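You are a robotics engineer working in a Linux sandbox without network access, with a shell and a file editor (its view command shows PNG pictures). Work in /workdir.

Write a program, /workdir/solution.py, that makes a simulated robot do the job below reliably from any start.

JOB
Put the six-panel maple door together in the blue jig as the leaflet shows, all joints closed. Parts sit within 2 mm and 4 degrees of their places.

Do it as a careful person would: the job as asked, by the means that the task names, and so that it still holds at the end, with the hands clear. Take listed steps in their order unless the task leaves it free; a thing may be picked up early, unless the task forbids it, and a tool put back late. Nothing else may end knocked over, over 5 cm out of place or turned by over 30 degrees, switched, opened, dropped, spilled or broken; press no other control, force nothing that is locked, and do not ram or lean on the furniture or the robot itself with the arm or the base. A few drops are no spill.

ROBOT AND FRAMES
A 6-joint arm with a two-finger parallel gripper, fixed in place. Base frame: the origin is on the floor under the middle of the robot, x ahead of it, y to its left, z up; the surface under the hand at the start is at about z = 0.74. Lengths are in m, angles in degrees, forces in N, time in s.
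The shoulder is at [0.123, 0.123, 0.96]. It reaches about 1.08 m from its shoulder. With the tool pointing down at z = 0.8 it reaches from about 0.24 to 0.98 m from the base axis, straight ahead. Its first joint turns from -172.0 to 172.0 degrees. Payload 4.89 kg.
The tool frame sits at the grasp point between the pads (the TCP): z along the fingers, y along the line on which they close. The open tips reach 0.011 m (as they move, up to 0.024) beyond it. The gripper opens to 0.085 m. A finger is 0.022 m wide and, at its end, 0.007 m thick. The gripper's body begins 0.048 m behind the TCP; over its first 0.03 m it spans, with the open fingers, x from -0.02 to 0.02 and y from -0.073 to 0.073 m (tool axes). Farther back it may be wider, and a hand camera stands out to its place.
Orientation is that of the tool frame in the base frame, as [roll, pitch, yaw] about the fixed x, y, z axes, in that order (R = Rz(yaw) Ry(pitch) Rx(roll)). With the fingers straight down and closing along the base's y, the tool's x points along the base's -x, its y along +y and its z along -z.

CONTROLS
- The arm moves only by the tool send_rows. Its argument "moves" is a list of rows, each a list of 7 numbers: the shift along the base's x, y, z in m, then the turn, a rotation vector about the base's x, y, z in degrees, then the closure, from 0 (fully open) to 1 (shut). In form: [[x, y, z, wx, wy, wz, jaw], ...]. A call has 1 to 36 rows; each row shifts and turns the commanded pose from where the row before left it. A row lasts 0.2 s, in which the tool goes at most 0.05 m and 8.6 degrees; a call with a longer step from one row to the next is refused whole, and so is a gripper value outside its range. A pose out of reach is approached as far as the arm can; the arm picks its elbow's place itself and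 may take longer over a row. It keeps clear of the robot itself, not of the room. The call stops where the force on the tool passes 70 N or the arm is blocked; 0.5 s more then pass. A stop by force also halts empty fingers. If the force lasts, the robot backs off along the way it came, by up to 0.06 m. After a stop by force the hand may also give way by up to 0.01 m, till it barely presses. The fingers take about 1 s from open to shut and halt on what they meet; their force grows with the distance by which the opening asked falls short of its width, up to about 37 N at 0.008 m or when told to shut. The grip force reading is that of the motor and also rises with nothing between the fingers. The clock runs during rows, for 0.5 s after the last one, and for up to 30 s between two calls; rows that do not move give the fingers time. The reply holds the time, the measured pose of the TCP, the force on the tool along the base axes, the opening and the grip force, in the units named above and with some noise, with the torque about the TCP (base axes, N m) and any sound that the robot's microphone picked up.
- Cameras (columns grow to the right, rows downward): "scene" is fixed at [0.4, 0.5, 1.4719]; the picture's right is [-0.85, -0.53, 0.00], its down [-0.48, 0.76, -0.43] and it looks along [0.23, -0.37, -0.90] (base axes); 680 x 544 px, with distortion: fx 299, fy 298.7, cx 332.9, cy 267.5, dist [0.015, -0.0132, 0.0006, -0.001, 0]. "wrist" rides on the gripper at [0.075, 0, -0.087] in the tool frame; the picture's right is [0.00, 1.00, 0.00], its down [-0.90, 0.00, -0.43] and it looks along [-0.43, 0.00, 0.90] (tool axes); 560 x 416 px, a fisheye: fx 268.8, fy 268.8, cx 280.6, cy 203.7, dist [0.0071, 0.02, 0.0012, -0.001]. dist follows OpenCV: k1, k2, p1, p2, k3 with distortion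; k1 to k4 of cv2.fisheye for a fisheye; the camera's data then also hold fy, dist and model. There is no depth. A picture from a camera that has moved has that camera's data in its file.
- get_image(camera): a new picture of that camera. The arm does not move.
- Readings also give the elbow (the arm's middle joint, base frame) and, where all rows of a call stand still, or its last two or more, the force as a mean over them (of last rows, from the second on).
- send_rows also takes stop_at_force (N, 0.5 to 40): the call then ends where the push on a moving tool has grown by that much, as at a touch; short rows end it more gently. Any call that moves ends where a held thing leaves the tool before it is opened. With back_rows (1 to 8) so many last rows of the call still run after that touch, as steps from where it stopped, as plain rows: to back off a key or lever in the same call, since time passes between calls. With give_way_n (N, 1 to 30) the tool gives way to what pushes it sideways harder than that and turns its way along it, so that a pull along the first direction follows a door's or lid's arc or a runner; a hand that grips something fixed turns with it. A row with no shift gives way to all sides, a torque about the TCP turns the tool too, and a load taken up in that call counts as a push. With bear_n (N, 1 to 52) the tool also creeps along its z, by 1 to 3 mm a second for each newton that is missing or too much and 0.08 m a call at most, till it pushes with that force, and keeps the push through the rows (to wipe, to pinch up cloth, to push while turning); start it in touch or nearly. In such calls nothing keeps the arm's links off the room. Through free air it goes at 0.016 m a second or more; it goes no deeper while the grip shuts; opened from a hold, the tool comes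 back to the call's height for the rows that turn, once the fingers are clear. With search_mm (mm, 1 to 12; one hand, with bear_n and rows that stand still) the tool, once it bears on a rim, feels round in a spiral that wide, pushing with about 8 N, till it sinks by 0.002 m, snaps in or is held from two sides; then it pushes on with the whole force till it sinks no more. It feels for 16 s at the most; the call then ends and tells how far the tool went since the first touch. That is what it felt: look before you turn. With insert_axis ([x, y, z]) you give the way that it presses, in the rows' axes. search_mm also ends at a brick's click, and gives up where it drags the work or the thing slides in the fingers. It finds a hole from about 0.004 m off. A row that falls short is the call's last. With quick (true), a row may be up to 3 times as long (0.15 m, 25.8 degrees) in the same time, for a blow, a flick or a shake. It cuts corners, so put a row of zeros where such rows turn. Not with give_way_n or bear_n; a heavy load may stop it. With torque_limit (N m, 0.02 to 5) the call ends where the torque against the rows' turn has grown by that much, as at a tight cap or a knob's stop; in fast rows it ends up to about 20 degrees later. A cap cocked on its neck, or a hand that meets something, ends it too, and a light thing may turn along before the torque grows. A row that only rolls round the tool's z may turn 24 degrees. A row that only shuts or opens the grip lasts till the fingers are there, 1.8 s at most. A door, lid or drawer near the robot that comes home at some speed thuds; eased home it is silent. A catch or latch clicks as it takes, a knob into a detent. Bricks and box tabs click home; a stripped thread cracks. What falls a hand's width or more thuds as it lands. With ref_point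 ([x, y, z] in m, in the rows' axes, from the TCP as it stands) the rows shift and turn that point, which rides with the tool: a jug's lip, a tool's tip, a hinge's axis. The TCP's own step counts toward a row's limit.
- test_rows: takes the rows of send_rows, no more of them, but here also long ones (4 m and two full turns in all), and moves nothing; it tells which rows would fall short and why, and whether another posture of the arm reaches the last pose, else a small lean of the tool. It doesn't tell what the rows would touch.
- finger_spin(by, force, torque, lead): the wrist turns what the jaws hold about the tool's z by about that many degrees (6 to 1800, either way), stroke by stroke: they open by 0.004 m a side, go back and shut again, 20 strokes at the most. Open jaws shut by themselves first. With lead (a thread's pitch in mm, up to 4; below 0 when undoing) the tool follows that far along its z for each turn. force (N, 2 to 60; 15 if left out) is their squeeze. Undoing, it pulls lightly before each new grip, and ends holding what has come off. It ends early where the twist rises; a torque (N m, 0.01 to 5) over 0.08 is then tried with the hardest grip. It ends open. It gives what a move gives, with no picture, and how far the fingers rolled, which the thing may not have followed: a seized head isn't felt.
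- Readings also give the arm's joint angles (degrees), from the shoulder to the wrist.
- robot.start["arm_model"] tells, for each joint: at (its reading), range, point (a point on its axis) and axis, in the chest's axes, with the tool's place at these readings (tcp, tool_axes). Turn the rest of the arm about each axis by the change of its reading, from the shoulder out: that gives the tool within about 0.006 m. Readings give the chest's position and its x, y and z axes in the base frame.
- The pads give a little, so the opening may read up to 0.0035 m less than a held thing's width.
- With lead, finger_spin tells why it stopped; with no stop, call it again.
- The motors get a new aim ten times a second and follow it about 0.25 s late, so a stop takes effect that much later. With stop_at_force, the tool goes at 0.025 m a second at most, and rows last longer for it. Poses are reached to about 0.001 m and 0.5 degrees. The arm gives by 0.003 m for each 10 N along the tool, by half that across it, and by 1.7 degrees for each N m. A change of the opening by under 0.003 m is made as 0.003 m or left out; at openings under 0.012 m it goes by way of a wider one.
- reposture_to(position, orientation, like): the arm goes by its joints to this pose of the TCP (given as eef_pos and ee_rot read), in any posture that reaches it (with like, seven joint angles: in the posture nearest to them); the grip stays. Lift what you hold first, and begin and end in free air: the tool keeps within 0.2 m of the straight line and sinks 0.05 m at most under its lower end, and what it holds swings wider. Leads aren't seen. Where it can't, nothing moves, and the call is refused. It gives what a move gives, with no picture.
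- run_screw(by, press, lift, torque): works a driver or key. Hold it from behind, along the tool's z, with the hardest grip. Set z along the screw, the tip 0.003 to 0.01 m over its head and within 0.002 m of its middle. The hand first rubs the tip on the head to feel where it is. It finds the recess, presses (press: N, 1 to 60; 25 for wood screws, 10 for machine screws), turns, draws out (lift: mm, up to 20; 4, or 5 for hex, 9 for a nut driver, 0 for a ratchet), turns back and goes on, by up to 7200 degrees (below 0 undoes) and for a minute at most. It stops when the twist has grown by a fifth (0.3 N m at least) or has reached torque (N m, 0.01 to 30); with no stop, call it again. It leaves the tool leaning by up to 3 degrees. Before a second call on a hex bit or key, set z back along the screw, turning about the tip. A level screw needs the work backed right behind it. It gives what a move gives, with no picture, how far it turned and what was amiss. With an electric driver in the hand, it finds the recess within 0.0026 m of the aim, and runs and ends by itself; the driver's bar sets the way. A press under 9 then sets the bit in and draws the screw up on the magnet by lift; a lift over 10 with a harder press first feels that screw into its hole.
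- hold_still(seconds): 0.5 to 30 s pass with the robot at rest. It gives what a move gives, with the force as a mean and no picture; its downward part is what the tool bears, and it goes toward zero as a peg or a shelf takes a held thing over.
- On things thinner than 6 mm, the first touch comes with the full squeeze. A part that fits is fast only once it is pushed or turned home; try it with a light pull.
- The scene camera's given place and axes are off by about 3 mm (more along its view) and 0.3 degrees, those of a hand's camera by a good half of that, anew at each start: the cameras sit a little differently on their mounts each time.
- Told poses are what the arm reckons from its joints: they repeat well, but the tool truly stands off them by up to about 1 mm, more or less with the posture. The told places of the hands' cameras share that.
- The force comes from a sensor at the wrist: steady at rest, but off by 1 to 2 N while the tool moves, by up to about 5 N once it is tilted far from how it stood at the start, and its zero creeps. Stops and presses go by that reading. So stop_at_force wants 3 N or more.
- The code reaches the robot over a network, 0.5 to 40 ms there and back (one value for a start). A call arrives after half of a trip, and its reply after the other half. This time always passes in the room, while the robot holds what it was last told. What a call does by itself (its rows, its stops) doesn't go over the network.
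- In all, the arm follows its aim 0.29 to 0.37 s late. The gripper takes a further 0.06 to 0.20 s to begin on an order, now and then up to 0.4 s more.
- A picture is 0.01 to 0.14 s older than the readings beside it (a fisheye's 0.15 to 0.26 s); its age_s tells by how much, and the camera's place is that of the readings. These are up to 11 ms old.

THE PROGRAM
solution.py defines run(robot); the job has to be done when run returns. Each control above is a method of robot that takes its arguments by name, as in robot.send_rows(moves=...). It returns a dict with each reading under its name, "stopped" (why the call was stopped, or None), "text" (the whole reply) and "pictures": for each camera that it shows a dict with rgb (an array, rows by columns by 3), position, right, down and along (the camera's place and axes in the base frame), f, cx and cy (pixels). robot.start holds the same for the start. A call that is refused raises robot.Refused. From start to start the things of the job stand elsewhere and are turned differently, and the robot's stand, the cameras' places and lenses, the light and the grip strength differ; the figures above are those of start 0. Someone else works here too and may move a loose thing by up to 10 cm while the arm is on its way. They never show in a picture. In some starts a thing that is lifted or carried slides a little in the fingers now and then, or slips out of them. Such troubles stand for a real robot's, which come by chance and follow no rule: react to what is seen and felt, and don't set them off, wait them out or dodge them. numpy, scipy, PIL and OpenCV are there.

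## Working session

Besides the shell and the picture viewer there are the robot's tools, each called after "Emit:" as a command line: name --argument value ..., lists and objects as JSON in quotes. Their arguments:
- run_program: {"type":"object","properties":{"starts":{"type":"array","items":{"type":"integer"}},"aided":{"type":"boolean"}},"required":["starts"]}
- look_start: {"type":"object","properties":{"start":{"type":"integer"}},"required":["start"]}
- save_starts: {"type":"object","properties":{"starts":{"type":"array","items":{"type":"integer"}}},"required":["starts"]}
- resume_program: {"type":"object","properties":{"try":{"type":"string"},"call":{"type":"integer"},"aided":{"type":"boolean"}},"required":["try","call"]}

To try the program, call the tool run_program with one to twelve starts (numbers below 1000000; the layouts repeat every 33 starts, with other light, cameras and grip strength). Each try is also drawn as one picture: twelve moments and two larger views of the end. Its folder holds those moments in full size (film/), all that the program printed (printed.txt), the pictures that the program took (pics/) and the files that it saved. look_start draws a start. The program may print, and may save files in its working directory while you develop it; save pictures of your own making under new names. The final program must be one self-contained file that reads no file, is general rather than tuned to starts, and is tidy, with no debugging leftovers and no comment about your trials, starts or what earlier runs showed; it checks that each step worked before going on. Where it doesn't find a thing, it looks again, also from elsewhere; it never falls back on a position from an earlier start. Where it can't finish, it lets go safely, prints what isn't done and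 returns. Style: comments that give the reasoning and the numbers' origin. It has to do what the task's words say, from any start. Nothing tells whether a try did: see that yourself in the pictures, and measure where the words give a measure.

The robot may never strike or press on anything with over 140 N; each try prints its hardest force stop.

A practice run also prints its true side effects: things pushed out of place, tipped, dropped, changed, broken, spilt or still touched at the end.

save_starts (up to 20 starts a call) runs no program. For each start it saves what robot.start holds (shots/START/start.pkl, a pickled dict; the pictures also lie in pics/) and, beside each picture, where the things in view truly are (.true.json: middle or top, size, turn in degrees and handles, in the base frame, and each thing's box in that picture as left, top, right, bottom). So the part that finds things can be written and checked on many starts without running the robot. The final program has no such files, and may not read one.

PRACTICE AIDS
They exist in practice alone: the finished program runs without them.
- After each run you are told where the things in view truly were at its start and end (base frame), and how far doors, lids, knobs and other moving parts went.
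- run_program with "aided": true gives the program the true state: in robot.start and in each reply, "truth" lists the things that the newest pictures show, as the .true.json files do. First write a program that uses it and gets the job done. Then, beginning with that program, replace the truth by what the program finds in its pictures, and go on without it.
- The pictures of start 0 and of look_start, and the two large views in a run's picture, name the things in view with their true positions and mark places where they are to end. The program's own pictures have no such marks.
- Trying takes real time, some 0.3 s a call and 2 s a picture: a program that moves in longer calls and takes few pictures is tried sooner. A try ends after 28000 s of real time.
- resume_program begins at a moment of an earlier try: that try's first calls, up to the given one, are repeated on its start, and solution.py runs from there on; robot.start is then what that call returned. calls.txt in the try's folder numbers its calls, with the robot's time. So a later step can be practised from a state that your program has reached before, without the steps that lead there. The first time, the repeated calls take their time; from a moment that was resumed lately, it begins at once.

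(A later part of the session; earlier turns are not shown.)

Emit:
run_program --starts '[1,2,3,4,9,14,17,19]' --aided true

```text
start 1: the program ran to its end; ended at 51 s after 27 calls; force stops 0; side effects: none; picture: runs/015_start1/film.png
truly, at the start (base frame, m): maple stile middle [0.656, 0.145, 0.762], turned 95.0 degrees; maple stile middle [0.556, 0.14, 0.762], turned -88.0 degrees; end rail middle [0.585, 0.594, 0.749], turned -8.0 degrees; middle rail middle [0.676, 0.593, 0.749], turned -2.0 degrees; middle rail middle [0.745, 0.565, 0.749], turned 0.0 degrees; end rail middle [0.826, 0.596, 0.749], turned -12.0 degrees; door panel middle [0.575, -0.2, 0.79], turned -101.0 degrees; door panel middle [0.615, -0.208, 0.79], turned -101.0 degrees; door panel middle [0.654, -0.215, 0.79], turned -101.0 degrees; door panel middle [0.693, -0.223, 0.79], turned -101.0 degrees; door panel middle [0.733, -0.23, 0.79], turned -101.0 degrees; door panel middle [0.772, -0.238, 0.79], turned -101.0 degrees; maple muntin middle [0.976, 0.016, 0.755], turned 66.0 degrees; maple muntin middle [0.65, -0.379, 0.755], turned -124.0 degrees; maple muntin middle [0.939, -0.284, 0.755], turned 130.0 degrees; panel holder middle [0.674, -0.219, 0.752], turned -101.0 degrees
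truly, at the end (base frame, m): maple stile middle [0.656, 0.145, 0.762], turned 95.0 degrees; maple stile middle [0.556, 0.14, 0.762], turned -88.0 degrees; end rail middle [0.585, 0.594, 0.749], turned -8.0 degrees; middle rail middle [0.676, 0.593, 0.749], turned -2.0 degrees; middle rail middle [0.745, 0.565, 0.749], turned 0.0 degrees; end rail middle [0.826, 0.596, 0.749], turned -12.0 degrees; door panel middle [0.575, -0.2, 0.79], turned -101.0 degrees; door panel middle [0.615, -0.208, 0.79], turned -101.0 degrees; door panel middle [0.654, -0.215, 0.79], turned -101.0 degrees; door panel middle [0.693, -0.223, 0.79], turned -101.0 degrees; door panel middle [0.733, -0.23, 0.79], turned -101.0 degrees; door panel middle [0.772, -0.238, 0.79], turned -101.0 degrees; maple muntin middle [0.976, 0.016, 0.755], turned 66.0 degrees; maple muntin middle [0.65, -0.379, 0.755], turned -124.0 degrees; maple muntin middle [0.939, -0.284, 0.755], turned 130.0 degrees; frame leaflet middle [1.026, 0.406, 0.873], turned -103.0 degrees
mount [-1.34  0.25 -0.36][-0.06  0.56  0.14] [790.1 149.9 741. ] 12 32.67434239387512

start 2: the program ran to its end; ended at 46 s after 24 calls; force stops 0; side effects: none; picture: runs/015_start2/film.png
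truly, at the start (base frame, m): maple stile middle [0.653, 0.191, 0.762], turned -91.0 degrees; maple stile middle [0.559, 0.229, 0.762], turned -86.0 degrees; end rail middle [0.556, 0.701, 0.749], turned 4.0 degrees; middle rail middle [0.646, 0.65, 0.749], turned 10.0 degrees; middle rail middle [0.75, 0.648, 0.749], turned 5.0 degrees; end rail middle [0.847, 0.685, 0.749], turned -9.0 degrees; door panel middle [0.565, -0.12, 0.79], turned -98.0 degrees; door panel middle [0.605, -0.125, 0.79], turned -98.0 degrees; door panel middle [0.645, -0.13, 0.79], turned -98.0 degrees; door panel middle [0.684, -0.135, 0.79], turned -98.0 degrees; door panel middle [0.724, -0.14, 0.79], turned -98.0 degrees; door panel middle [0.764, -0.146, 0.79], turned -98.0 degrees; maple muntin middle [0.625, -0.294, 0.755], turned 59.0 degrees; maple muntin middle [0.846, -0.251, 0.755], turned 171.0 degrees; maple muntin middle [1.074, 0.141, 0.755], turned 150.0 degrees; panel holder middle [0.664, -0.133, 0.752], turned -98.0 degrees
truly, at the end (base frame, m): maple stile middle [0.653, 0.191, 0.762], turned -91.0 degrees; maple stile middle [0.559, 0.229, 0.762], turned -86.0 degrees; end rail middle [0.556, 0.701, 0.749], turned 4.0 degrees; middle rail middle [0.646, 0.65, 0.749], turned 10.0 degrees; middle rail middle [0.75, 0.648, 0.749], turned 5.0 degrees; end rail middle [0.847, 0.685, 0.749], turned -9.0 degrees; door panel middle [0.565, -0.12, 0.79], turned -98.0 degrees; door panel middle [0.605, -0.125, 0.79], turned -98.0 degrees; door panel middle [0.645, -0.13, 0.79], turned -98.0 degrees; door panel middle [0.684, -0.135, 0.79], turned -98.0 degrees; door panel middle [0.724, -0.14, 0.79], turned -98.0 degrees; door panel middle [0.764, -0.146, 0.79],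 turned -98.0 degrees; maple muntin middle [0.625, -0.294, 0.755], turned 59.0 degrees; maple muntin middle [0.846, -0.251, 0.755], turned 171.0 degrees; maple muntin middle [1.074, 0.141, 0.755], turned 150.0 degrees; frame leaflet middle [1.039, 0.618, 0.873], turned -98.0 degrees
mount [ 0.2  -0.18  4.1 ][-0.09  0.06  0.13] [789.2 250.3 740. ] 12 33.36726450920105

start 3: the program ran to its end; ended at 49 s after 25 calls; force stops 0; side effects: none; picture: runs/015_start3/film.png
truly, at the start (base frame, m): maple stile middle [0.671, 0.239, 0.762], turned -90.0 degrees; maple stile middle [0.605, 0.302, 0.762], turned -83.0 degrees; end rail middle [0.585, 0.704, 0.749], turned -11.0 degrees; middle rail middle [0.672, 0.665, 0.749], turned 2.0 degrees; middle rail middle [0.742, 0.687, 0.749], turned -4.0 degrees; end rail middle [0.838, 0.656, 0.749], turned 14.0 degrees; door panel middle [0.607, -0.078, 0.79], turned -103.0 degrees; door panel middle [0.646, -0.087, 0.79], turned -103.0 degrees; door panel middle [0.685, -0.096, 0.79], turned -103.0 degrees; door panel middle [0.724, -0.105, 0.79], turned -103.0 degrees; door panel middle [0.763, -0.114, 0.79], turned -103.0 degrees; door panel middle [0.802, -0.123, 0.79], turned -103.0 degrees; maple muntin middle [0.997, 0.129, 0.755], turned -14.0 degrees; maple muntin middle [0.583, -0.286, 0.755], turned 136.0 degrees; maple muntin middle [0.819, -0.298, 0.755], turned 49.0 degrees
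truly, at the end (base frame, m): maple stile middle [0.671, 0.239, 0.762], turned -90.0 degrees; maple stile middle [0.605, 0.302, 0.762], turned -83.0 degrees; end rail middle [0.585, 0.704, 0.749], turned -11.0 degrees; middle rail middle [0.672, 0.665, 0.749], turned 2.0 degrees; middle rail middle [0.742, 0.687, 0.749], turned -4.0 degrees; end rail middle [0.838, 0.656, 0.749], turned 14.0 degrees; door panel middle [0.607, -0.078, 0.79], turned -103.0 degrees; door panel middle [0.646, -0.087, 0.79], turned -103.0 degrees; door panel middle [0.685, -0.096, 0.79], turned -103.0 degrees; door panel middle [0.724, -0.105, 0.79], turned -103.0 degrees; door panel middle [0.763, -0.114, 0.79], turned -103.0 degrees; door panel middle [0.802, -0.123, 0.79], turned -103.0 degrees; maple muntin middle [0.997, 0.129, 0.755], turned -14.0 degrees; maple muntin middle [0.583, -0.286, 0.755], turned 136.0 degrees; maple muntin middle [0.819, -0.298, 0.755], turned 49.0 degrees; frame leaflet middle [1.006, 0.631, 0.873], turned -91.0 degrees
mount [-0.78  2.86 -0.06][0.12 0.09 0.01] [790.5 249.3 740.6] 12 33.22772765159607

start 4: the program ran to its end; ended at 49 s after 26 calls; force stops 0; side effects: none; picture: runs/015_start4/film.png
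truly, at the start (base frame, m): maple stile middle [0.539, 0.159, 0.762], turned -93.0 degrees; maple stile middle [0.474, 0.153, 0.762], turned -87.0 degrees; end rail middle [0.475, 0.552, 0.749], turned 7.0 degrees; middle rail middle [0.562, 0.54, 0.749], turned -8.0 degrees; middle rail middle [0.641, 0.567, 0.749], turned 1.0 degrees; end rail middle [0.72, 0.556, 0.749], turned 8.0 degrees; door panel middle [0.49, -0.202, 0.79], turned -105.0 degrees; door panel middle [0.529, -0.212, 0.79], turned -105.0 degrees; door panel middle [0.568, -0.222, 0.79], turned -105.0 degrees; door panel middle [0.607, -0.232, 0.79], turned -105.0 degrees; door panel middle [0.645, -0.242, 0.79], turned -105.0 degrees; door panel middle [0.684, -0.252, 0.79], turned -105.0 degrees; maple muntin middle [0.872, -0.153, 0.755], turned -121.0 degrees; maple muntin middle [0.61, -0.398, 0.755], turned -165.0 degrees; maple muntin middle [0.72, -0.436, 0.755], turned -72.0 degrees; panel holder middle [0.587, -0.227, 0.752], turned -105.0 degrees
truly, at the end (base frame, m): maple stile middle [0.539, 0.159, 0.762], turned -93.0 degrees; maple stile middle [0.474, 0.153, 0.762], turned -87.0 degrees; end rail middle [0.475, 0.552, 0.749], turned 7.0 degrees; middle rail middle [0.562, 0.54, 0.749], turned -8.0 degrees; middle rail middle [0.641, 0.567, 0.749], turned 1.0 degrees; end rail middle [0.72, 0.556, 0.749], turned 8.0 degrees; door panel middle [0.49, -0.202, 0.79], turned -105.0 degrees; door panel middle [0.529, -0.212, 0.79], turned -105.0 degrees; door panel middle [0.568, -0.222, 0.79], turned -105.0 degrees; door panel middle [0.607, -0.232, 0.79], turned -105.0 degrees; door panel middle [0.645, -0.242, 0.79], turned -105.0 degrees; door panel middle [0.684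, -0.252, 0.79], turned -105.0 degrees; maple muntin middle [0.872, -0.153, 0.755], turned -121.0 degrees; maple muntin middle [0.61, -0.398, 0.755], turned -165.0 degrees; maple muntin middle [0.72, -0.436, 0.755], turned -72.0 degrees; frame leaflet middle [0.89, 0.428, 0.873], turned -95.0 degrees
mount [ 1.49 -1.   -0.29][0.02 0.02 0.08] [690.  150.7 740. ] 12 32.83856272697449

start 9: the program ran to its end; ended at 48 s after 24 calls; force stops 0; side effects: none; picture: runs/015_start9/film.png
truly, at the start (base frame, m): 
truly, at the end (base frame, m): 
mount [ 1.04  0.32 -1.29][0.05 0.15 0.07] [689.2 200.6 740.2] 12 32.829540491104126

start 14: the program ran to its end; ended at 48 s after 24 calls; force stops 0; side effects: none; picture: runs/015_start14/film.png
truly, at the start (base frame, m): maple stile middle [0.68, 0.139, 0.762], turned 90.0 degrees; maple stile middle [0.585, 0.173, 0.762], turned -99.0 degrees; end rail middle [0.592, 0.58, 0.749], turned -3.0 degrees; middle rail middle [0.672, 0.501, 0.749], turned 1.0 degrees; middle rail middle [0.76, 0.582, 0.749], turned -1.0 degrees; end rail middle [0.858, 0.609, 0.749], turned -19.0 degrees; door panel middle [0.581, -0.222, 0.79], turned -107.0 degrees; door panel middle [0.619, -0.233, 0.79], turned -107.0 degrees; door panel middle [0.657, -0.245, 0.79], turned -107.0 degrees; door panel middle [0.696, -0.257, 0.79], turned -107.0 degrees; door panel middle [0.734, -0.269, 0.79], turned -107.0 degrees; door panel middle [0.772, -0.28, 0.79], turned -107.0 degrees; maple muntin middle [0.901, 0.102, 0.755], turned 30.0 degrees; maple muntin middle [0.726, -0.437, 0.755], turned -42.0 degrees; maple muntin middle [0.969, -0.197, 0.755], turned -104.0 degrees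; panel holder middle [0.677, -0.251, 0.752], turned -107.0 degrees
truly, at the end (base frame, m): maple stile middle [0.68, 0.139, 0.762], turned 90.0 degrees; maple stile middle [0.585, 0.173, 0.762], turned -99.0 degrees; end rail middle [0.592, 0.58, 0.749], turned -3.0 degrees; middle rail middle [0.672, 0.501, 0.749], turned 1.0 degrees; middle rail middle [0.76, 0.582, 0.749], turned -1.0 degrees; end rail middle [0.858, 0.609, 0.749], turned -19.0 degrees; door panel middle [0.581, -0.222, 0.79], turned -107.0 degrees; door panel middle [0.619, -0.233, 0.79], turned -107.0 degrees; door panel middle [0.657, -0.245, 0.79], turned -107.0 degrees; door panel middle [0.696, -0.257, 0.79], turned -107.0 degrees; door panel middle [0.734, -0.269, 0.79], turned -107.0 degrees; door panel middle [0.772, -0.28, 0.79], turned -107.0 degrees; maple muntin middle [0.901, 0.102, 0.755], turned 30.0 degrees; maple muntin middle [0.726, -0.437, 0.755], turned -42.0 degrees; maple muntin middle [0.969, -0.197, 0.755], turned -104.0 degrees; frame leaflet middle [1.072, 0.475, 0.873], turned -82.0 degrees
mount [0.96 0.52 0.96][-0.02  0.1  -0.03] [789.4 149.8 738.9] 12 33.638734102249146

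start 17: the program ran to its end; ended at 55 s after 28 calls; force stops 0; side effects: none; picture: runs/015_start17/film.png
truly, at the start (base frame, m): 
truly, at the end (base frame, m): 
mount [0.5  1.25 1.15][0.04 0.06 0.06] [739.9 149.3 739.5] 12 35.92028832435608

start 19: the program ran to its end; ended at 51 s after 27 calls; force stops 0; side effects: none; picture: runs/015_start19/film.png
truly, at the start (base frame, m): 
truly, at the end (base frame, m): 
mount [-0.42  2.32  0.11][-0.04  0.04  0.02] [840.1 100.2 740.3] 12 33.954895973205566
```

```bash
cd /workdir && ls && wc -l src/*.py dev/*.py && cat src/a_geom.py src/b_shape.py
```

```text
ba.py
build.py
dev
lib.py
meas.py
mont.py
pics
runs
shots
solution.py
src
start0
stats.py
t_arm.py
t_cal.py
t_find.py
t_flat.py
t_jig.py
t_mask.py
t_prof.py
t_reach.py
tools.py
view
  103 src/a_geom.py
  122 src/b_shape.py
   59 src/c_view.py
  161 src/d_fit.py
  128 src/e_arm.py
  123 src/f_cell.py
  214 src/g_find.py
   37 dev/common.py
   31 dev/e1.py
   29 dev/e2.py
   16 dev/e3.py
    5 dev/e4.py
 1028 total
import itertools

import cv2
import numpy as np
from scipy.spatial.transform import Rotation

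MM = 0.001
DEG = np.pi / 180
X, Y, Z = np.eye(3)


# ---------------------------------------------------------------- poses (4 x 4 matrices)

def pose(rot=None, at=(0, 0, 0)):
    T = np.eye(4)
    if rot is not None:
        T[:3, :3] = rot
    T[:3, 3] = at
    return T


def shift(x=0.0, y=0.0, z=0.0):
    return pose(None, (x, y, z))


def turn(axis, degrees):
    return pose(Rotation.from_rotvec(np.asarray(axis) * degrees * DEG).as_matrix())


def motion(v):
    """The pose for six numbers: a shift (m) and a rotation vector (rad)."""
    return pose(Rotation.from_rotvec(v[3:]).as_matrix(), v[:3])


def numbers(T):
    """The inverse of motion()."""
    return np.r_[T[:3, 3], Rotation.from_matrix(T[:3, :3]).as_rotvec()]


def inv(T):
    return pose(T[:3, :3].T, -T[:3, :3].T @ T[:3, 3])


def apply(T, points):
    return np.asarray(points) @ T[:3, :3].T + T[:3, 3]


def unit(v):
    return v / np.maximum(np.linalg.norm(v, axis=-1, keepdims=True), 1e-12)


def heading(v):
    return np.arctan2(v[1], v[0]) / DEG


def spread(x, y, z, rx, ry, rz):
    """Six standard deviations, given in mm and degrees."""
    return np.array([x * MM, y * MM, z * MM, rx * DEG, ry * DEG, rz * DEG])


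def span(half, step):
    n = int(round(half / step))
    return np.arange(-n, n + 1) * step


def between(A, B, share):
    """The pose a share of the way from A to B: a straight shift and an even turn."""
    step = Rotation.from_matrix(B[:3, :3] @ A[:3, :3].T).as_rotvec()
    return pose(Rotation.from_rotvec(step * share).as_matrix() @ A[:3, :3],
                A[:3, 3] + share * (B[:3, 3] - A[:3, 3]))


def apart(A, B):
    """The distance (m) and the angle (degrees) between two poses."""
    v = numbers(inv(A) @ B)
    return np.linalg.norm(v[:3]), np.linalg.norm(v[3:]) / DEG


def pointing_down(yaw, tilt=0.0):
    """The hand with its camera toward `yaw`; `tilt` swings the fingers toward the camera's side."""
    return turn(Z, yaw) @ turn(Y, -tilt) @ turn(X, 180)


def blocks(boxes, T):
    """Boxes ((low, high) on each axis) standing at T, as rows of centre, half sizes and axes."""
    boxes = np.asarray(boxes, float).reshape(-1, 3, 2)
    return np.c_[apply(T, boxes.mean(2)), np.ptp(boxes, axis=2) / 2, np.tile(T[:3, :3].T.ravel(), (len(boxes), 1))]


def clearance(a, b, enough=0.05):
    """The least gap between two sets of blocks, by their separating axes; below zero if they cut."""
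    reach = np.linalg.norm(a[:, 3:6], axis=1)[:, None] + enough
    local = np.einsum("bij,abj->abi", b[:, 6:].reshape(-1, 3, 3), a[:, None, :3] - b[:, :3])
    i, j = np.nonzero(np.linalg.norm(np.maximum(np.abs(local) - b[:, 3:6], 0), axis=2) < reach)
    if not len(i):
        return enough
    a, b = a[i], b[j]
    A, B = a[:, 6:].reshape(-1, 3, 3), b[:, 6:].reshape(-1, 3, 3)
    axes = np.concatenate([A, B, unit(np.cross(A[:, :, None], B[:, None]).reshape(-1, 9, 3) + 1e-9)], 1)
    gap = (np.abs(axes @ (a[:, :3] - b[:, :3])[..., None])
           - np.abs(axes @ A.transpose(0, 2, 1)) @ a[:, 3:6, None]
           - np.abs(axes @ B.transpose(0, 2, 1)) @ b[:, 3:6, None])
    return min(enough, gap.max(1).min())


# ---------------------------------------------------------------- shapes

class Shape:
    """A solid made of boxes (x0, x1, y0, y1, z0, z1, in mm) with points along its outer edges.

    Each point has the direction of its edge and the normals of the two faces that meet there.
    """

    def __init__(self, name, boxes, colour, hull=None, step=4.0):
        self.name, self.kind, self.colour = name, name.split()[-1], colour
        boxes = np.sort(np.array(boxes, float).reshape(-1, 3, 2), axis=2)
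        self.boxes = boxes * MM
        self.half = np.abs(self.boxes).max(axis=(0, 2))
        # Fewer boxes round it, to keep clear of.
        self.hull = np.sort(np.reshape(hull, (-1, 3, 2)), axis=2) * MM if hull else np.c_[-self.half, self.half][None]
        cuts = [np.unique(boxes[:, a]) for a in range(3)]
        full = np.zeros([len(c) + 1 for c in cuts], bool)       # cells, with an empty border
        for box in boxes:
            full[tuple(slice(*(np.searchsorted(cuts[a], box[a]) + 1)) for a in range(3))] = True
        self.edges = []
        for a in range(3):
            b, c = (a + 1) % 3, (a + 2) % 3
            cells = full.transpose(a, b, c)
            for j, k in itertools.product(range(len(cuts[b])), range(len(cuts[c]))):
                four = cells[:, j:j + 2, k:k + 2].reshape(-1, 4)
                corner = np.where(four.sum(1) == 1, four.argmax(1), -1)
                for which, run in itertools.groupby(range(len(corner)), corner.__getitem__):
                    if which >= 0:
                        run = list(run)
                        ends = np.zeros((2, 3))
                        ends[:, a] = cuts[a][run[0] - 1], cuts[a][run[-1]]
                        ends[:, b], ends[:, c] = cuts[b][j], cuts[c][k]
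                        self.edges.append((ends, np.eye(3)[b] * (1 - 2 * (which // 2)),
                                           np.eye(3)[c] * (1 - 2 * (which % 2))))
        rows = []
        for index, (ends, n1, n2) in enumerate(self.edges):
            length = np.linalg.norm(ends[1] - ends[0])
            # Short edges get more than their share: they alone fix a long part lengthwise.
            count = int(max(2, min(length / 2.0, 6), length / step))
            margin = min(1.5, length / 3) / length
            for t in np.linspace(margin, 1 - margin, count):
                rows.append(np.r_[(ends[0] + t * (ends[1] - ends[0])) * MM,
                                  (ends[1] - ends[0]) / length, n1, n2, index])
        rows = np.array(rows)
        self.points, self.along, self.n1, self.n2 = (rows[:, i:i + 3] for i in (0, 3, 6, 9))
        self.edge = rows[:, 12].astype(int)

    def hides(self, T, eye, points):
        """Which of the points (base frame) this solid, standing at T, hides from the eye."""
        back = inv(T)
        start = apply(back, eye)
        ray = apply(back, points) - start
        ray = np.where(np.abs(ray) < 1e-9, 1e-9, ray)
        t = (self.boxes[None] - start[None, None, :, None]) / ray[:, None, :, None]
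        enter, leave = t.min(3).max(2), t.max(3).min(2)
        limit = 1 - 0.3 * MM / np.linalg.norm(ray, axis=1, keepdims=True)
        return ((enter < leave) & (enter < limit) & (leave > 0)).any(1)


def both(*boxes, axis):
    """The boxes and their mirror images along an axis."""
    sign = np.ones(6)
    sign[2 * axis:2 * axis + 2] = -1
    return [np.array(b) * s for b in boxes for s in (np.ones(6), sign)]


# Weights on red, green and blue that make a material stand out from the brown bench and its
# grey highlights.
WOOD = np.array([0.6, 0.7, -0.85], np.float32)
BLUE = np.array([-0.55, 0.25, 0.85], np.float32)

# The parts' sizes, fitted to close pictures from many sides. Every part has its thickness along y.
# Grooves are 6.4 wide and 10 deep, tenons and panels 5.8 thick, so a joint has 0.3 mm of play a side.
STILE = Shape("stile", both((-240, 240, 3.2, 9.5, -22.5, 22.5), axis=1)
              + both((230.3, 240, -3.2, 3.2, -22.5, 22.5), (85.3, 204.7, -3.2, 3.2, -22.5, 12.5), axis=0)
              + [(-59.7, 59.7, -3.2, 3.2, -22.5, 12.5), (-240, 240, -3.2, 3.2, -22.5, -2.5)], WOOD)
RAIL_BOXES = (both((-22.5, 22.5, 3.2, 9.5, -80, 80), axis=1)
              + both((-12.4, 12.4, -2.9, 2.9, 80, 104), axis=2) + [(-12.5, 12.5, -3.2, 3.2, -80, 80)])
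RAIL_HULL = [(-22.5, 22.5, -9.5, 9.5, -80, 80), (-12.4, 12.4, -2.9, 2.9, -104, 104)]
MIDDLE_RAIL = Shape("middle rail", RAIL_BOXES, WOOD, RAIL_HULL)
END_RAIL = Shape("end rail", RAIL_BOXES + [(-22.5, -12.5, -3.2, 3.2, -80, 80)], WOOD, RAIL_HULL)    # groove at +x
MUNTIN = Shape("muntin", both((-49.6, 49.6, 3.2, 9.5, -15, 15), axis=1)
               + [(-49.6, 49.6, -3.2, 3.2, -5, 5), (-59.3, 59.3, -2.9, 2.9, -5, 5)], WOOD)
PANEL = Shape("panel", [(-59.3, 59.3, -2.85, 2.85, -41.7, 41.7)], WOOD)
# The jig's origin is on the bench under its middle: a plate, two pairs of cheeks and two end stops.
# The figures are those of its bevelled edges as they show in pictures.
JIG_BOXES = ([(-274.7, 274.7, -44.5, 44.5, 0, 11.1)]
             + both(*both((155.3, 224.8, 10.1, 28.7, 11.1, 37.4), axis=1), (240.9, 261.8, -19.7, 19.7, 11.1, 37.4), axis=0))
JIG = Shape("jig", JIG_BOXES, BLUE, JIG_BOXES)


def finger_tip(width):
    """How far the finger tips reach past the TCP: they swing on links 57 mm long."""
    return 0.024 - 0.057 * (1 - np.sqrt(1 - (max(width / 2 - 0.006, 0) / 0.057) ** 2))


def hand_boxes(width):
    """The gripper in the tool frame at an opening, measured in pictures of it."""
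    w, tip = max(width, 0.0) / 2 / MM, finger_tip(width) / MM
    boxes = (both((-11, 11, w, w + 7.5, tip - 38, tip), (-8, 8, w, w + 14, tip - 45, tip - 7),
                 (-19.5, 19.5, min(w, 12), w + 30, tip - 60, tip - 38), axis=1)
            + [(-19.5, 19.5, -64 - w / 4, 64 + w / 4, -105, min(tip - 60, -48)),     # knuckles
               (-38, 38, -38, 38, -200, -105),                                        # body
               (-55, -35, -26, 26, -120, -81),                                        # box on its back
               (35, 70, -6, 6, -130, -98), (64, 99, -13, 13, -119, -86)])             # camera
    return np.reshape(boxes, (-1, 3, 2)) * MM


def hand_outline(width):
    """Sets of points (tool frame) whose hulls cover the gripper in the wrist camera's picture."""
    w, tip = max(width, 0.0) / 2 / MM, finger_tip(width) / MM
    pad = [(11, w, tip), (11, w + 8, tip), (11, w, tip - 38), (8, w + 15, tip - 8), (8, w + 24, tip - 40)]
    inner = [(19.5, w + 2, tip - 43), (19.5, w + 10, tip - 35), (19.5, w + 20, tip - 40), (19.5, 6, -85), (19.5, 24, -85)]
    outer = [(10, w + 10, tip - 45), (10, w + 28, tip - 27), (10, w + 38, tip - 35), (10, 62 + w / 3, -78), (10, 30, -90)]
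    palm = [(18, 0, -53), (18, 25, -53), (18, 45, -62), (30, 45, -90), (30, 0, -90)]
    sets = []
    for corners, side in itertools.product((pad, inner, outer, palm), (-1, 1)):
        points = np.vstack([np.array(corners) * [x, side, 1] for x in (-1, 1)]) * MM
        sets.append(np.vstack([(points[:, None] * t + points * (1 - t)).reshape(-1, 3) for t in (0.25, 0.5)]))
    return sets
```

```bash
cd /workdir && cat src/c_view.py src/d_fit.py
```

```text
# ---------------------------------------------------------------- pictures

class View:
    """One picture with its camera. `told` is the camera's pose as the robot gives it."""

    def __init__(self, picture):
        self.rgb = np.asarray(picture["rgb"], np.float32)
        u, _, vt = np.linalg.svd(np.stack([picture[k] for k in ("right", "down", "along")], 1))
        self.told = pose(u @ vt, picture["position"])
        self.T = self.told
        self.f = np.array([picture["f"], picture.get("fy", picture["f"])])
        self.centre = np.array([picture["cx"], picture["cy"]])
        self.dist = np.asarray(picture["dist"], float)
        self.fisheye = picture["model"] == "fisheye"
        self.smooth = cv2.GaussianBlur(self.rgb, (0, 0), 0.6)
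        self.valid = np.ones(self.rgb.shape[:2], np.uint8)
        self.valid[:3] = self.valid[-3:] = self.valid[:, :3] = self.valid[:, -3:] = 0
        if self.fisheye:
            v, u = np.indices(self.valid.shape)
            # The lens's image circle ends about 1.07 focal lengths from the centre.
            self.valid[np.hypot(u - self.centre[0], v - self.centre[1]) > 1.04 * self.f[0]] = 0

    @property
    def eye(self):
        return self.T[:3, 3]

    def middle(self, height):
        """Where the middle of the picture's unhidden part meets a height."""
        ray = (self.T @ turn(X, 12))[:3, 2]
        return (self.eye + ray * (height - self.eye[2]) / min(ray[2], -0.5))[:2]

    def project(self, points):
        c = (points - self.eye) @ self.T[:3, :3]
        k = self.dist
        if self.fisheye:
            r = np.maximum(np.hypot(c[..., 0], c[..., 1]), 1e-9)
            t = np.minimum(np.arctan2(r, c[..., 2]), 1.5)
            t2 = t * t
            bent = t * (1 + t2 * (k[0] + t2 * (k[1] + t2 * (k[2] + t2 * k[3]))))
            return c[..., :2] * (bent / r)[..., None] * self.f + self.centre
        x, y = (np.clip(c[..., i] / np.maximum(c[..., 2], 1e-3), -1.7, 1.7) for i in (0, 1))
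        r2 = x * x + y * y
        q = 1 + r2 * (k[0] + r2 * (k[1] + r2 * k[4]))
        return np.stack([x * q + 2 * k[2] * x * y + k[3] * (r2 + 2 * x * x),
                         y * q + 2 * k[3] * x * y + k[2] * (r2 + 2 * y * y)], -1) * self.f + self.centre

    def shows(self, uv):
        return sample(self.valid, uv, cv2.INTER_NEAREST) > 0


def sample(image, uv, mode=cv2.INTER_LINEAR):
    """The image's values at pixel places of any array shape; zero outside."""
    flat = np.asarray(uv, np.float32).reshape(-1, 2)
    padded = np.zeros((len(flat) // 1000 * 1000 + 1000, 2), np.float32)   # remap limits a side's length
    padded[:len(flat)] = flat
    out = cv2.remap(image, padded.reshape(-1, 1000, 2), None, mode)
    return out.reshape((-1,) + image.shape[2:])[:len(flat)].reshape(uv.shape[:-1] + image.shape[2:])


# ---------------------------------------------------------------- fitting shapes to pictures

class Outline:
    """The edge points of a shape that a view should show, and where."""

    def __init__(self, view, shape, T, others=(), sides=False, within=9.0):
        R = T[:3, :3]
        points = apply(T, shape.points)
        to_eye = unit(view.eye - points)
        n1, n2 = shape.n1 @ R.T, shape.n2 @ R.T
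        c1, c2 = (n1 * to_eye).sum(1), (n2 * to_eye).sum(1)
        # The light comes from above: an upward face is brighter than whatever lies past its edge.
        lit1, lit2 = (n1[:, 2] > 0.75) & (c1 > 0.2), (n2[:, 2] > 0.75) & (c2 > 0.2)
        lit = lit1 | lit2
        outward = np.where((lit1 | (~lit & (c1 > c2)))[:, None], n2, n1)
        keep = lit.copy()
        if sides:       # an upright face shows its edge only against the background
            keep |= (np.maximum(c1, c2) > 0.12) & (np.minimum(c1, c2) < 0.03)
        uv = view.project(points)
        keep &= view.shows(uv) & (np.linalg.norm(view.eye - points, axis=1) < within)
        for solid, where in [(shape, T), *others]:
            if keep.any():
                keep[keep] = ~solid.hides(where, view.eye, points[keep])
        self.view, self.colour = view, shape.colour
        self.points, self.uv, self.lit = shape.points[keep], uv[keep], lit[keep]
        self.direction = np.abs(shape.along[keep]).argmax(1)
        self.tangent = unit(view.project(points[keep] + 1e-4 * shape.along[keep] @ R.T) - self.uv)
        self.normal = self.tangent[:, ::-1] * [-1, 1]
        side = ((view.project(points[keep] + 1e-4 * outward[keep]) - self.uv) * self.normal).sum(1)
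        self.normal *= np.where(side < 0, -1, 1)[:, None]

    def contrast(self, step):
        """How much like this outline's edges a colour step from inside to outside is."""
        lit = self.lit.reshape((-1,) + (1,) * (step.ndim - 2))
        return np.where(lit, step @ (self.colour + 0.12), 0.8 * np.linalg.norm(step, axis=-1))

    def measure(self, reach):
        """Looks for each edge up to `reach` pixels to either side. Sets `found` and `offset`."""
        s = span(reach + 1, 0.25)
        grid = (self.uv[:, None, None] + s[:, None, None] * self.normal[:, None, None]
                + np.array([-1.0, 0, 1.0])[:, None] * self.tangent[:, None, None])
        profile = sample(self.view.smooth, grid, cv2.INTER_CUBIC).mean(2)
        slope, s = self.contrast(profile[:, :-4] - profile[:, 4:]), s[2:-2]
        peak = (slope[:, 2:-2] >= slope[:, 1:-3]) & (slope[:, 2:-2] > slope[:, 3:-1])
        k = np.argmax(np.where(peak, slope[:, 2:-2], 0) * np.exp(-0.5 * (s[2:-2] / reach) ** 2), 1) + 2
        rows = np.arange(len(k))
        a, b, c = slope[rows, k - 2], slope[rows, k], slope[rows, k + 2]
        self.found = peak[rows, k - 2] & (b > 3.0)
        self.weight = np.clip(b / 12, 0.1, 1) * self.found
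        self.offset = s[k] + np.clip(0.25 * (a - c) / np.minimum(a - 2 * b + c, -1e-6), -0.5, 0.5)
        self.offset -= 0.2 * self.lit       # blur makes a bright face look that much larger

    def misfit(self, T):
        """Pixels from each measured edge to where the shape at T has it."""
        return ((self.view.project(apply(T, self.points)) - self.uv) * self.normal).sum(1) - self.offset


class Fit:
    """A shape's pose, refined on its edges in some views.

    `prior` holds the six standard deviations of the first guess, in the shape's own axes.
    `support` is the share of expected edges that were seen in place, for the worse edge direction;
    `sigma` is what is left of the prior.
    """

    def __init__(self, views, shape, T, prior, others=(), sides=False, reach=3.0, within=9.0):
        v = np.zeros(6)
        for r in (reach, min(reach, 2.0), 1.25):
            lines = [Outline(view, shape, T @ motion(v), others, sides, within) for view in views]
            lines = [line for line in lines if len(line.uv)]
            if not lines:
                self.T, self.support, self.count, self.sigma = T, 0.0, 0, prior
                return
            for line in lines:
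                line.measure(r)
            weight = np.concatenate([line.weight for line in lines])

            def misfit(v):
                return np.concatenate([line.misfit(T @ motion(v)) for line in lines])
            v, covariance = least_squares(misfit, weight, v, prior, r)
        self.T, self.sigma = T @ motion(v), np.sqrt(np.diag(covariance))
        good = (weight > 0) & (np.abs(misfit(v)) < 0.9)
        direction = np.concatenate([line.direction for line in lines])
        shares = [good[direction == a].mean() for a in range(3) if (direction == a).sum() >= 5]
        self.support, self.count = min(shares, default=0.0), int(good.sum())


def least_squares(misfit, weight, v, prior, reach):
    """Gauss-Newton steps that give little weight to edges far off. Returns v and its covariance."""
    r = misfit(v)
    J = np.stack([(misfit(v + 1e-5 * e) - r) / 1e-5 for e in np.eye(len(v))], 1)
    for scale in (0.7, 0.5, 0.35, 0.3, 0.3):
        # Half a pixel for each point: neighbours' errors aren't independent.
        w = weight / (1 + (r / (scale * reach)) ** 2) ** 2 / 0.5 ** 2
        H = J.T @ (J * w[:, None]) + np.diag(prior ** -2.0)
        step = -np.linalg.solve(H, J.T @ (w * r) + v / prior ** 2)
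        v, r = v + step, r + J @ step
    return v, np.linalg.inv(H)


def best_shift(view, shape, T, ranges, others=(), sides=False):
    """Tries a grid of motions of the shape ({which of the six: values}); returns the best pose."""
    line = Outline(view, shape, T, others, sides)
    if len(line.uv) < 8:
        return T
    grid = np.zeros((int(np.prod([len(r) for r in ranges.values()])), 6))
    grid[:, list(ranges)] = list(itertools.product(*ranges.values()))
    share = 1 / np.sqrt(np.bincount(line.direction, minlength=3)[line.direction])
    scores = []
    for part in np.array_split(grid, len(grid) * len(line.uv) // 200000 + 1):
        moved = np.einsum("mij,nj->nmi", Rotation.from_rotvec(part[:, 3:]).as_matrix(), line.points) + part[:, :3]
        uv = view.project(apply(T, moved))
        out = 1.5 * line.normal[:, None]
        contrast = line.contrast(sample(view.smooth, uv - out) - sample(view.smooth, uv + out))
        scores.append(share @ (np.tanh(contrast / 30) * view.shows(uv)))
    return T @ motion(grid[np.argmax(np.concatenate(scores))])


def find_rectangles(view, height, length, width, colour, near, radius, least):
    """Level rectangles of a material at a height, within `radius` of `near`: (score, pose), best first.

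    The picture is laid flat onto that height. A place scores by the least of the colour steps over
    the rectangle's sides, so a piece of something longer or wider doesn't count.
    """
    cell = min(2.0 * MM, width / 4)
    axis = span(np.hypot(radius + length / 2, width / 2) + 0.01, cell)
    gx, gy = np.meshgrid(axis, axis)
    points = np.stack([gx + near[0], gy + near[1], np.full_like(gx, height)], -1)
    uv = view.project(points)
    seen = (view.shows(uv) & (unit(view.eye - points)[..., 2] > 0.45)).astype(np.float32)
    flat = np.dstack([sample(view.smooth @ colour, uv) * seen, seen])
    # In the turned picture half the length is a whole number of cells, and so is half the width.
    a, b = 2 * int(np.clip(round(length / 0.01), 8, 32)), int(round(width / 2 / cell))
    step = np.array([length / 2 / a, width / 2 / b])
    inner = (radius / step).astype(int)
    middle = inner + [a + 2, b + 2]
    hits = []
    for angle in np.linspace(0, 180, int(length / cell * 0.6) + 1, endpoint=False):
        M = turn(Z, angle)[:2, :2] * step / cell
        level = cv2.warpAffine(flat, np.c_[M, len(axis) // 2 - M @ middle], tuple(2 * middle + 1),
                               flags=cv2.WARP_INVERSE_MAP | cv2.INTER_LINEAR)
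        steps = []
        for box, sides in (((int(a * 0.8) | 1, 1), [(x * a // 2, y * b, 0, 2 * y) for x in (-1, 1) for y in (-1, 1)]),
                           ((1, int(b * 1.4) | 1), [(x * a, 0, 2 * x, 0) for x in (-1, 1)])):
            mean = cv2.blur(level, box)
            mean = np.where(mean[..., 1] > 0.5, mean[..., 0] / np.maximum(mean[..., 1], 0.5), np.float32("nan"))
            for x, y, dx, dy in sides:
                inside, outside = (mean[b + 2 + y + k * dy:, a + 2 + x + k * dx:][:2 * inner[1] + 1, :2 * inner[0] + 1]
                                   for k in (-1, 1))
                steps.append(inside - outside)
        score = np.fmax(np.min(steps, 0) + 0.05 * sum(steps), 0)
        for j, i in zip(*np.nonzero((score > least) & (score == cv2.dilate(score, np.ones((5, 9)))))):
            at = (np.array([i, j]) - inner) * step
            hits.append((float(score[j, i]), shift(near[0], near[1], height) @ turn(Z, angle) @ shift(*at)))
    found = []
    for score, T in sorted(hits, key=lambda hit: -hit[0]):
        if all(np.linalg.norm(T[:3, 3] - other[:3, 3]) > max(width, 0.015) for _, other in found):
            found.append((score, T))
    return found
```

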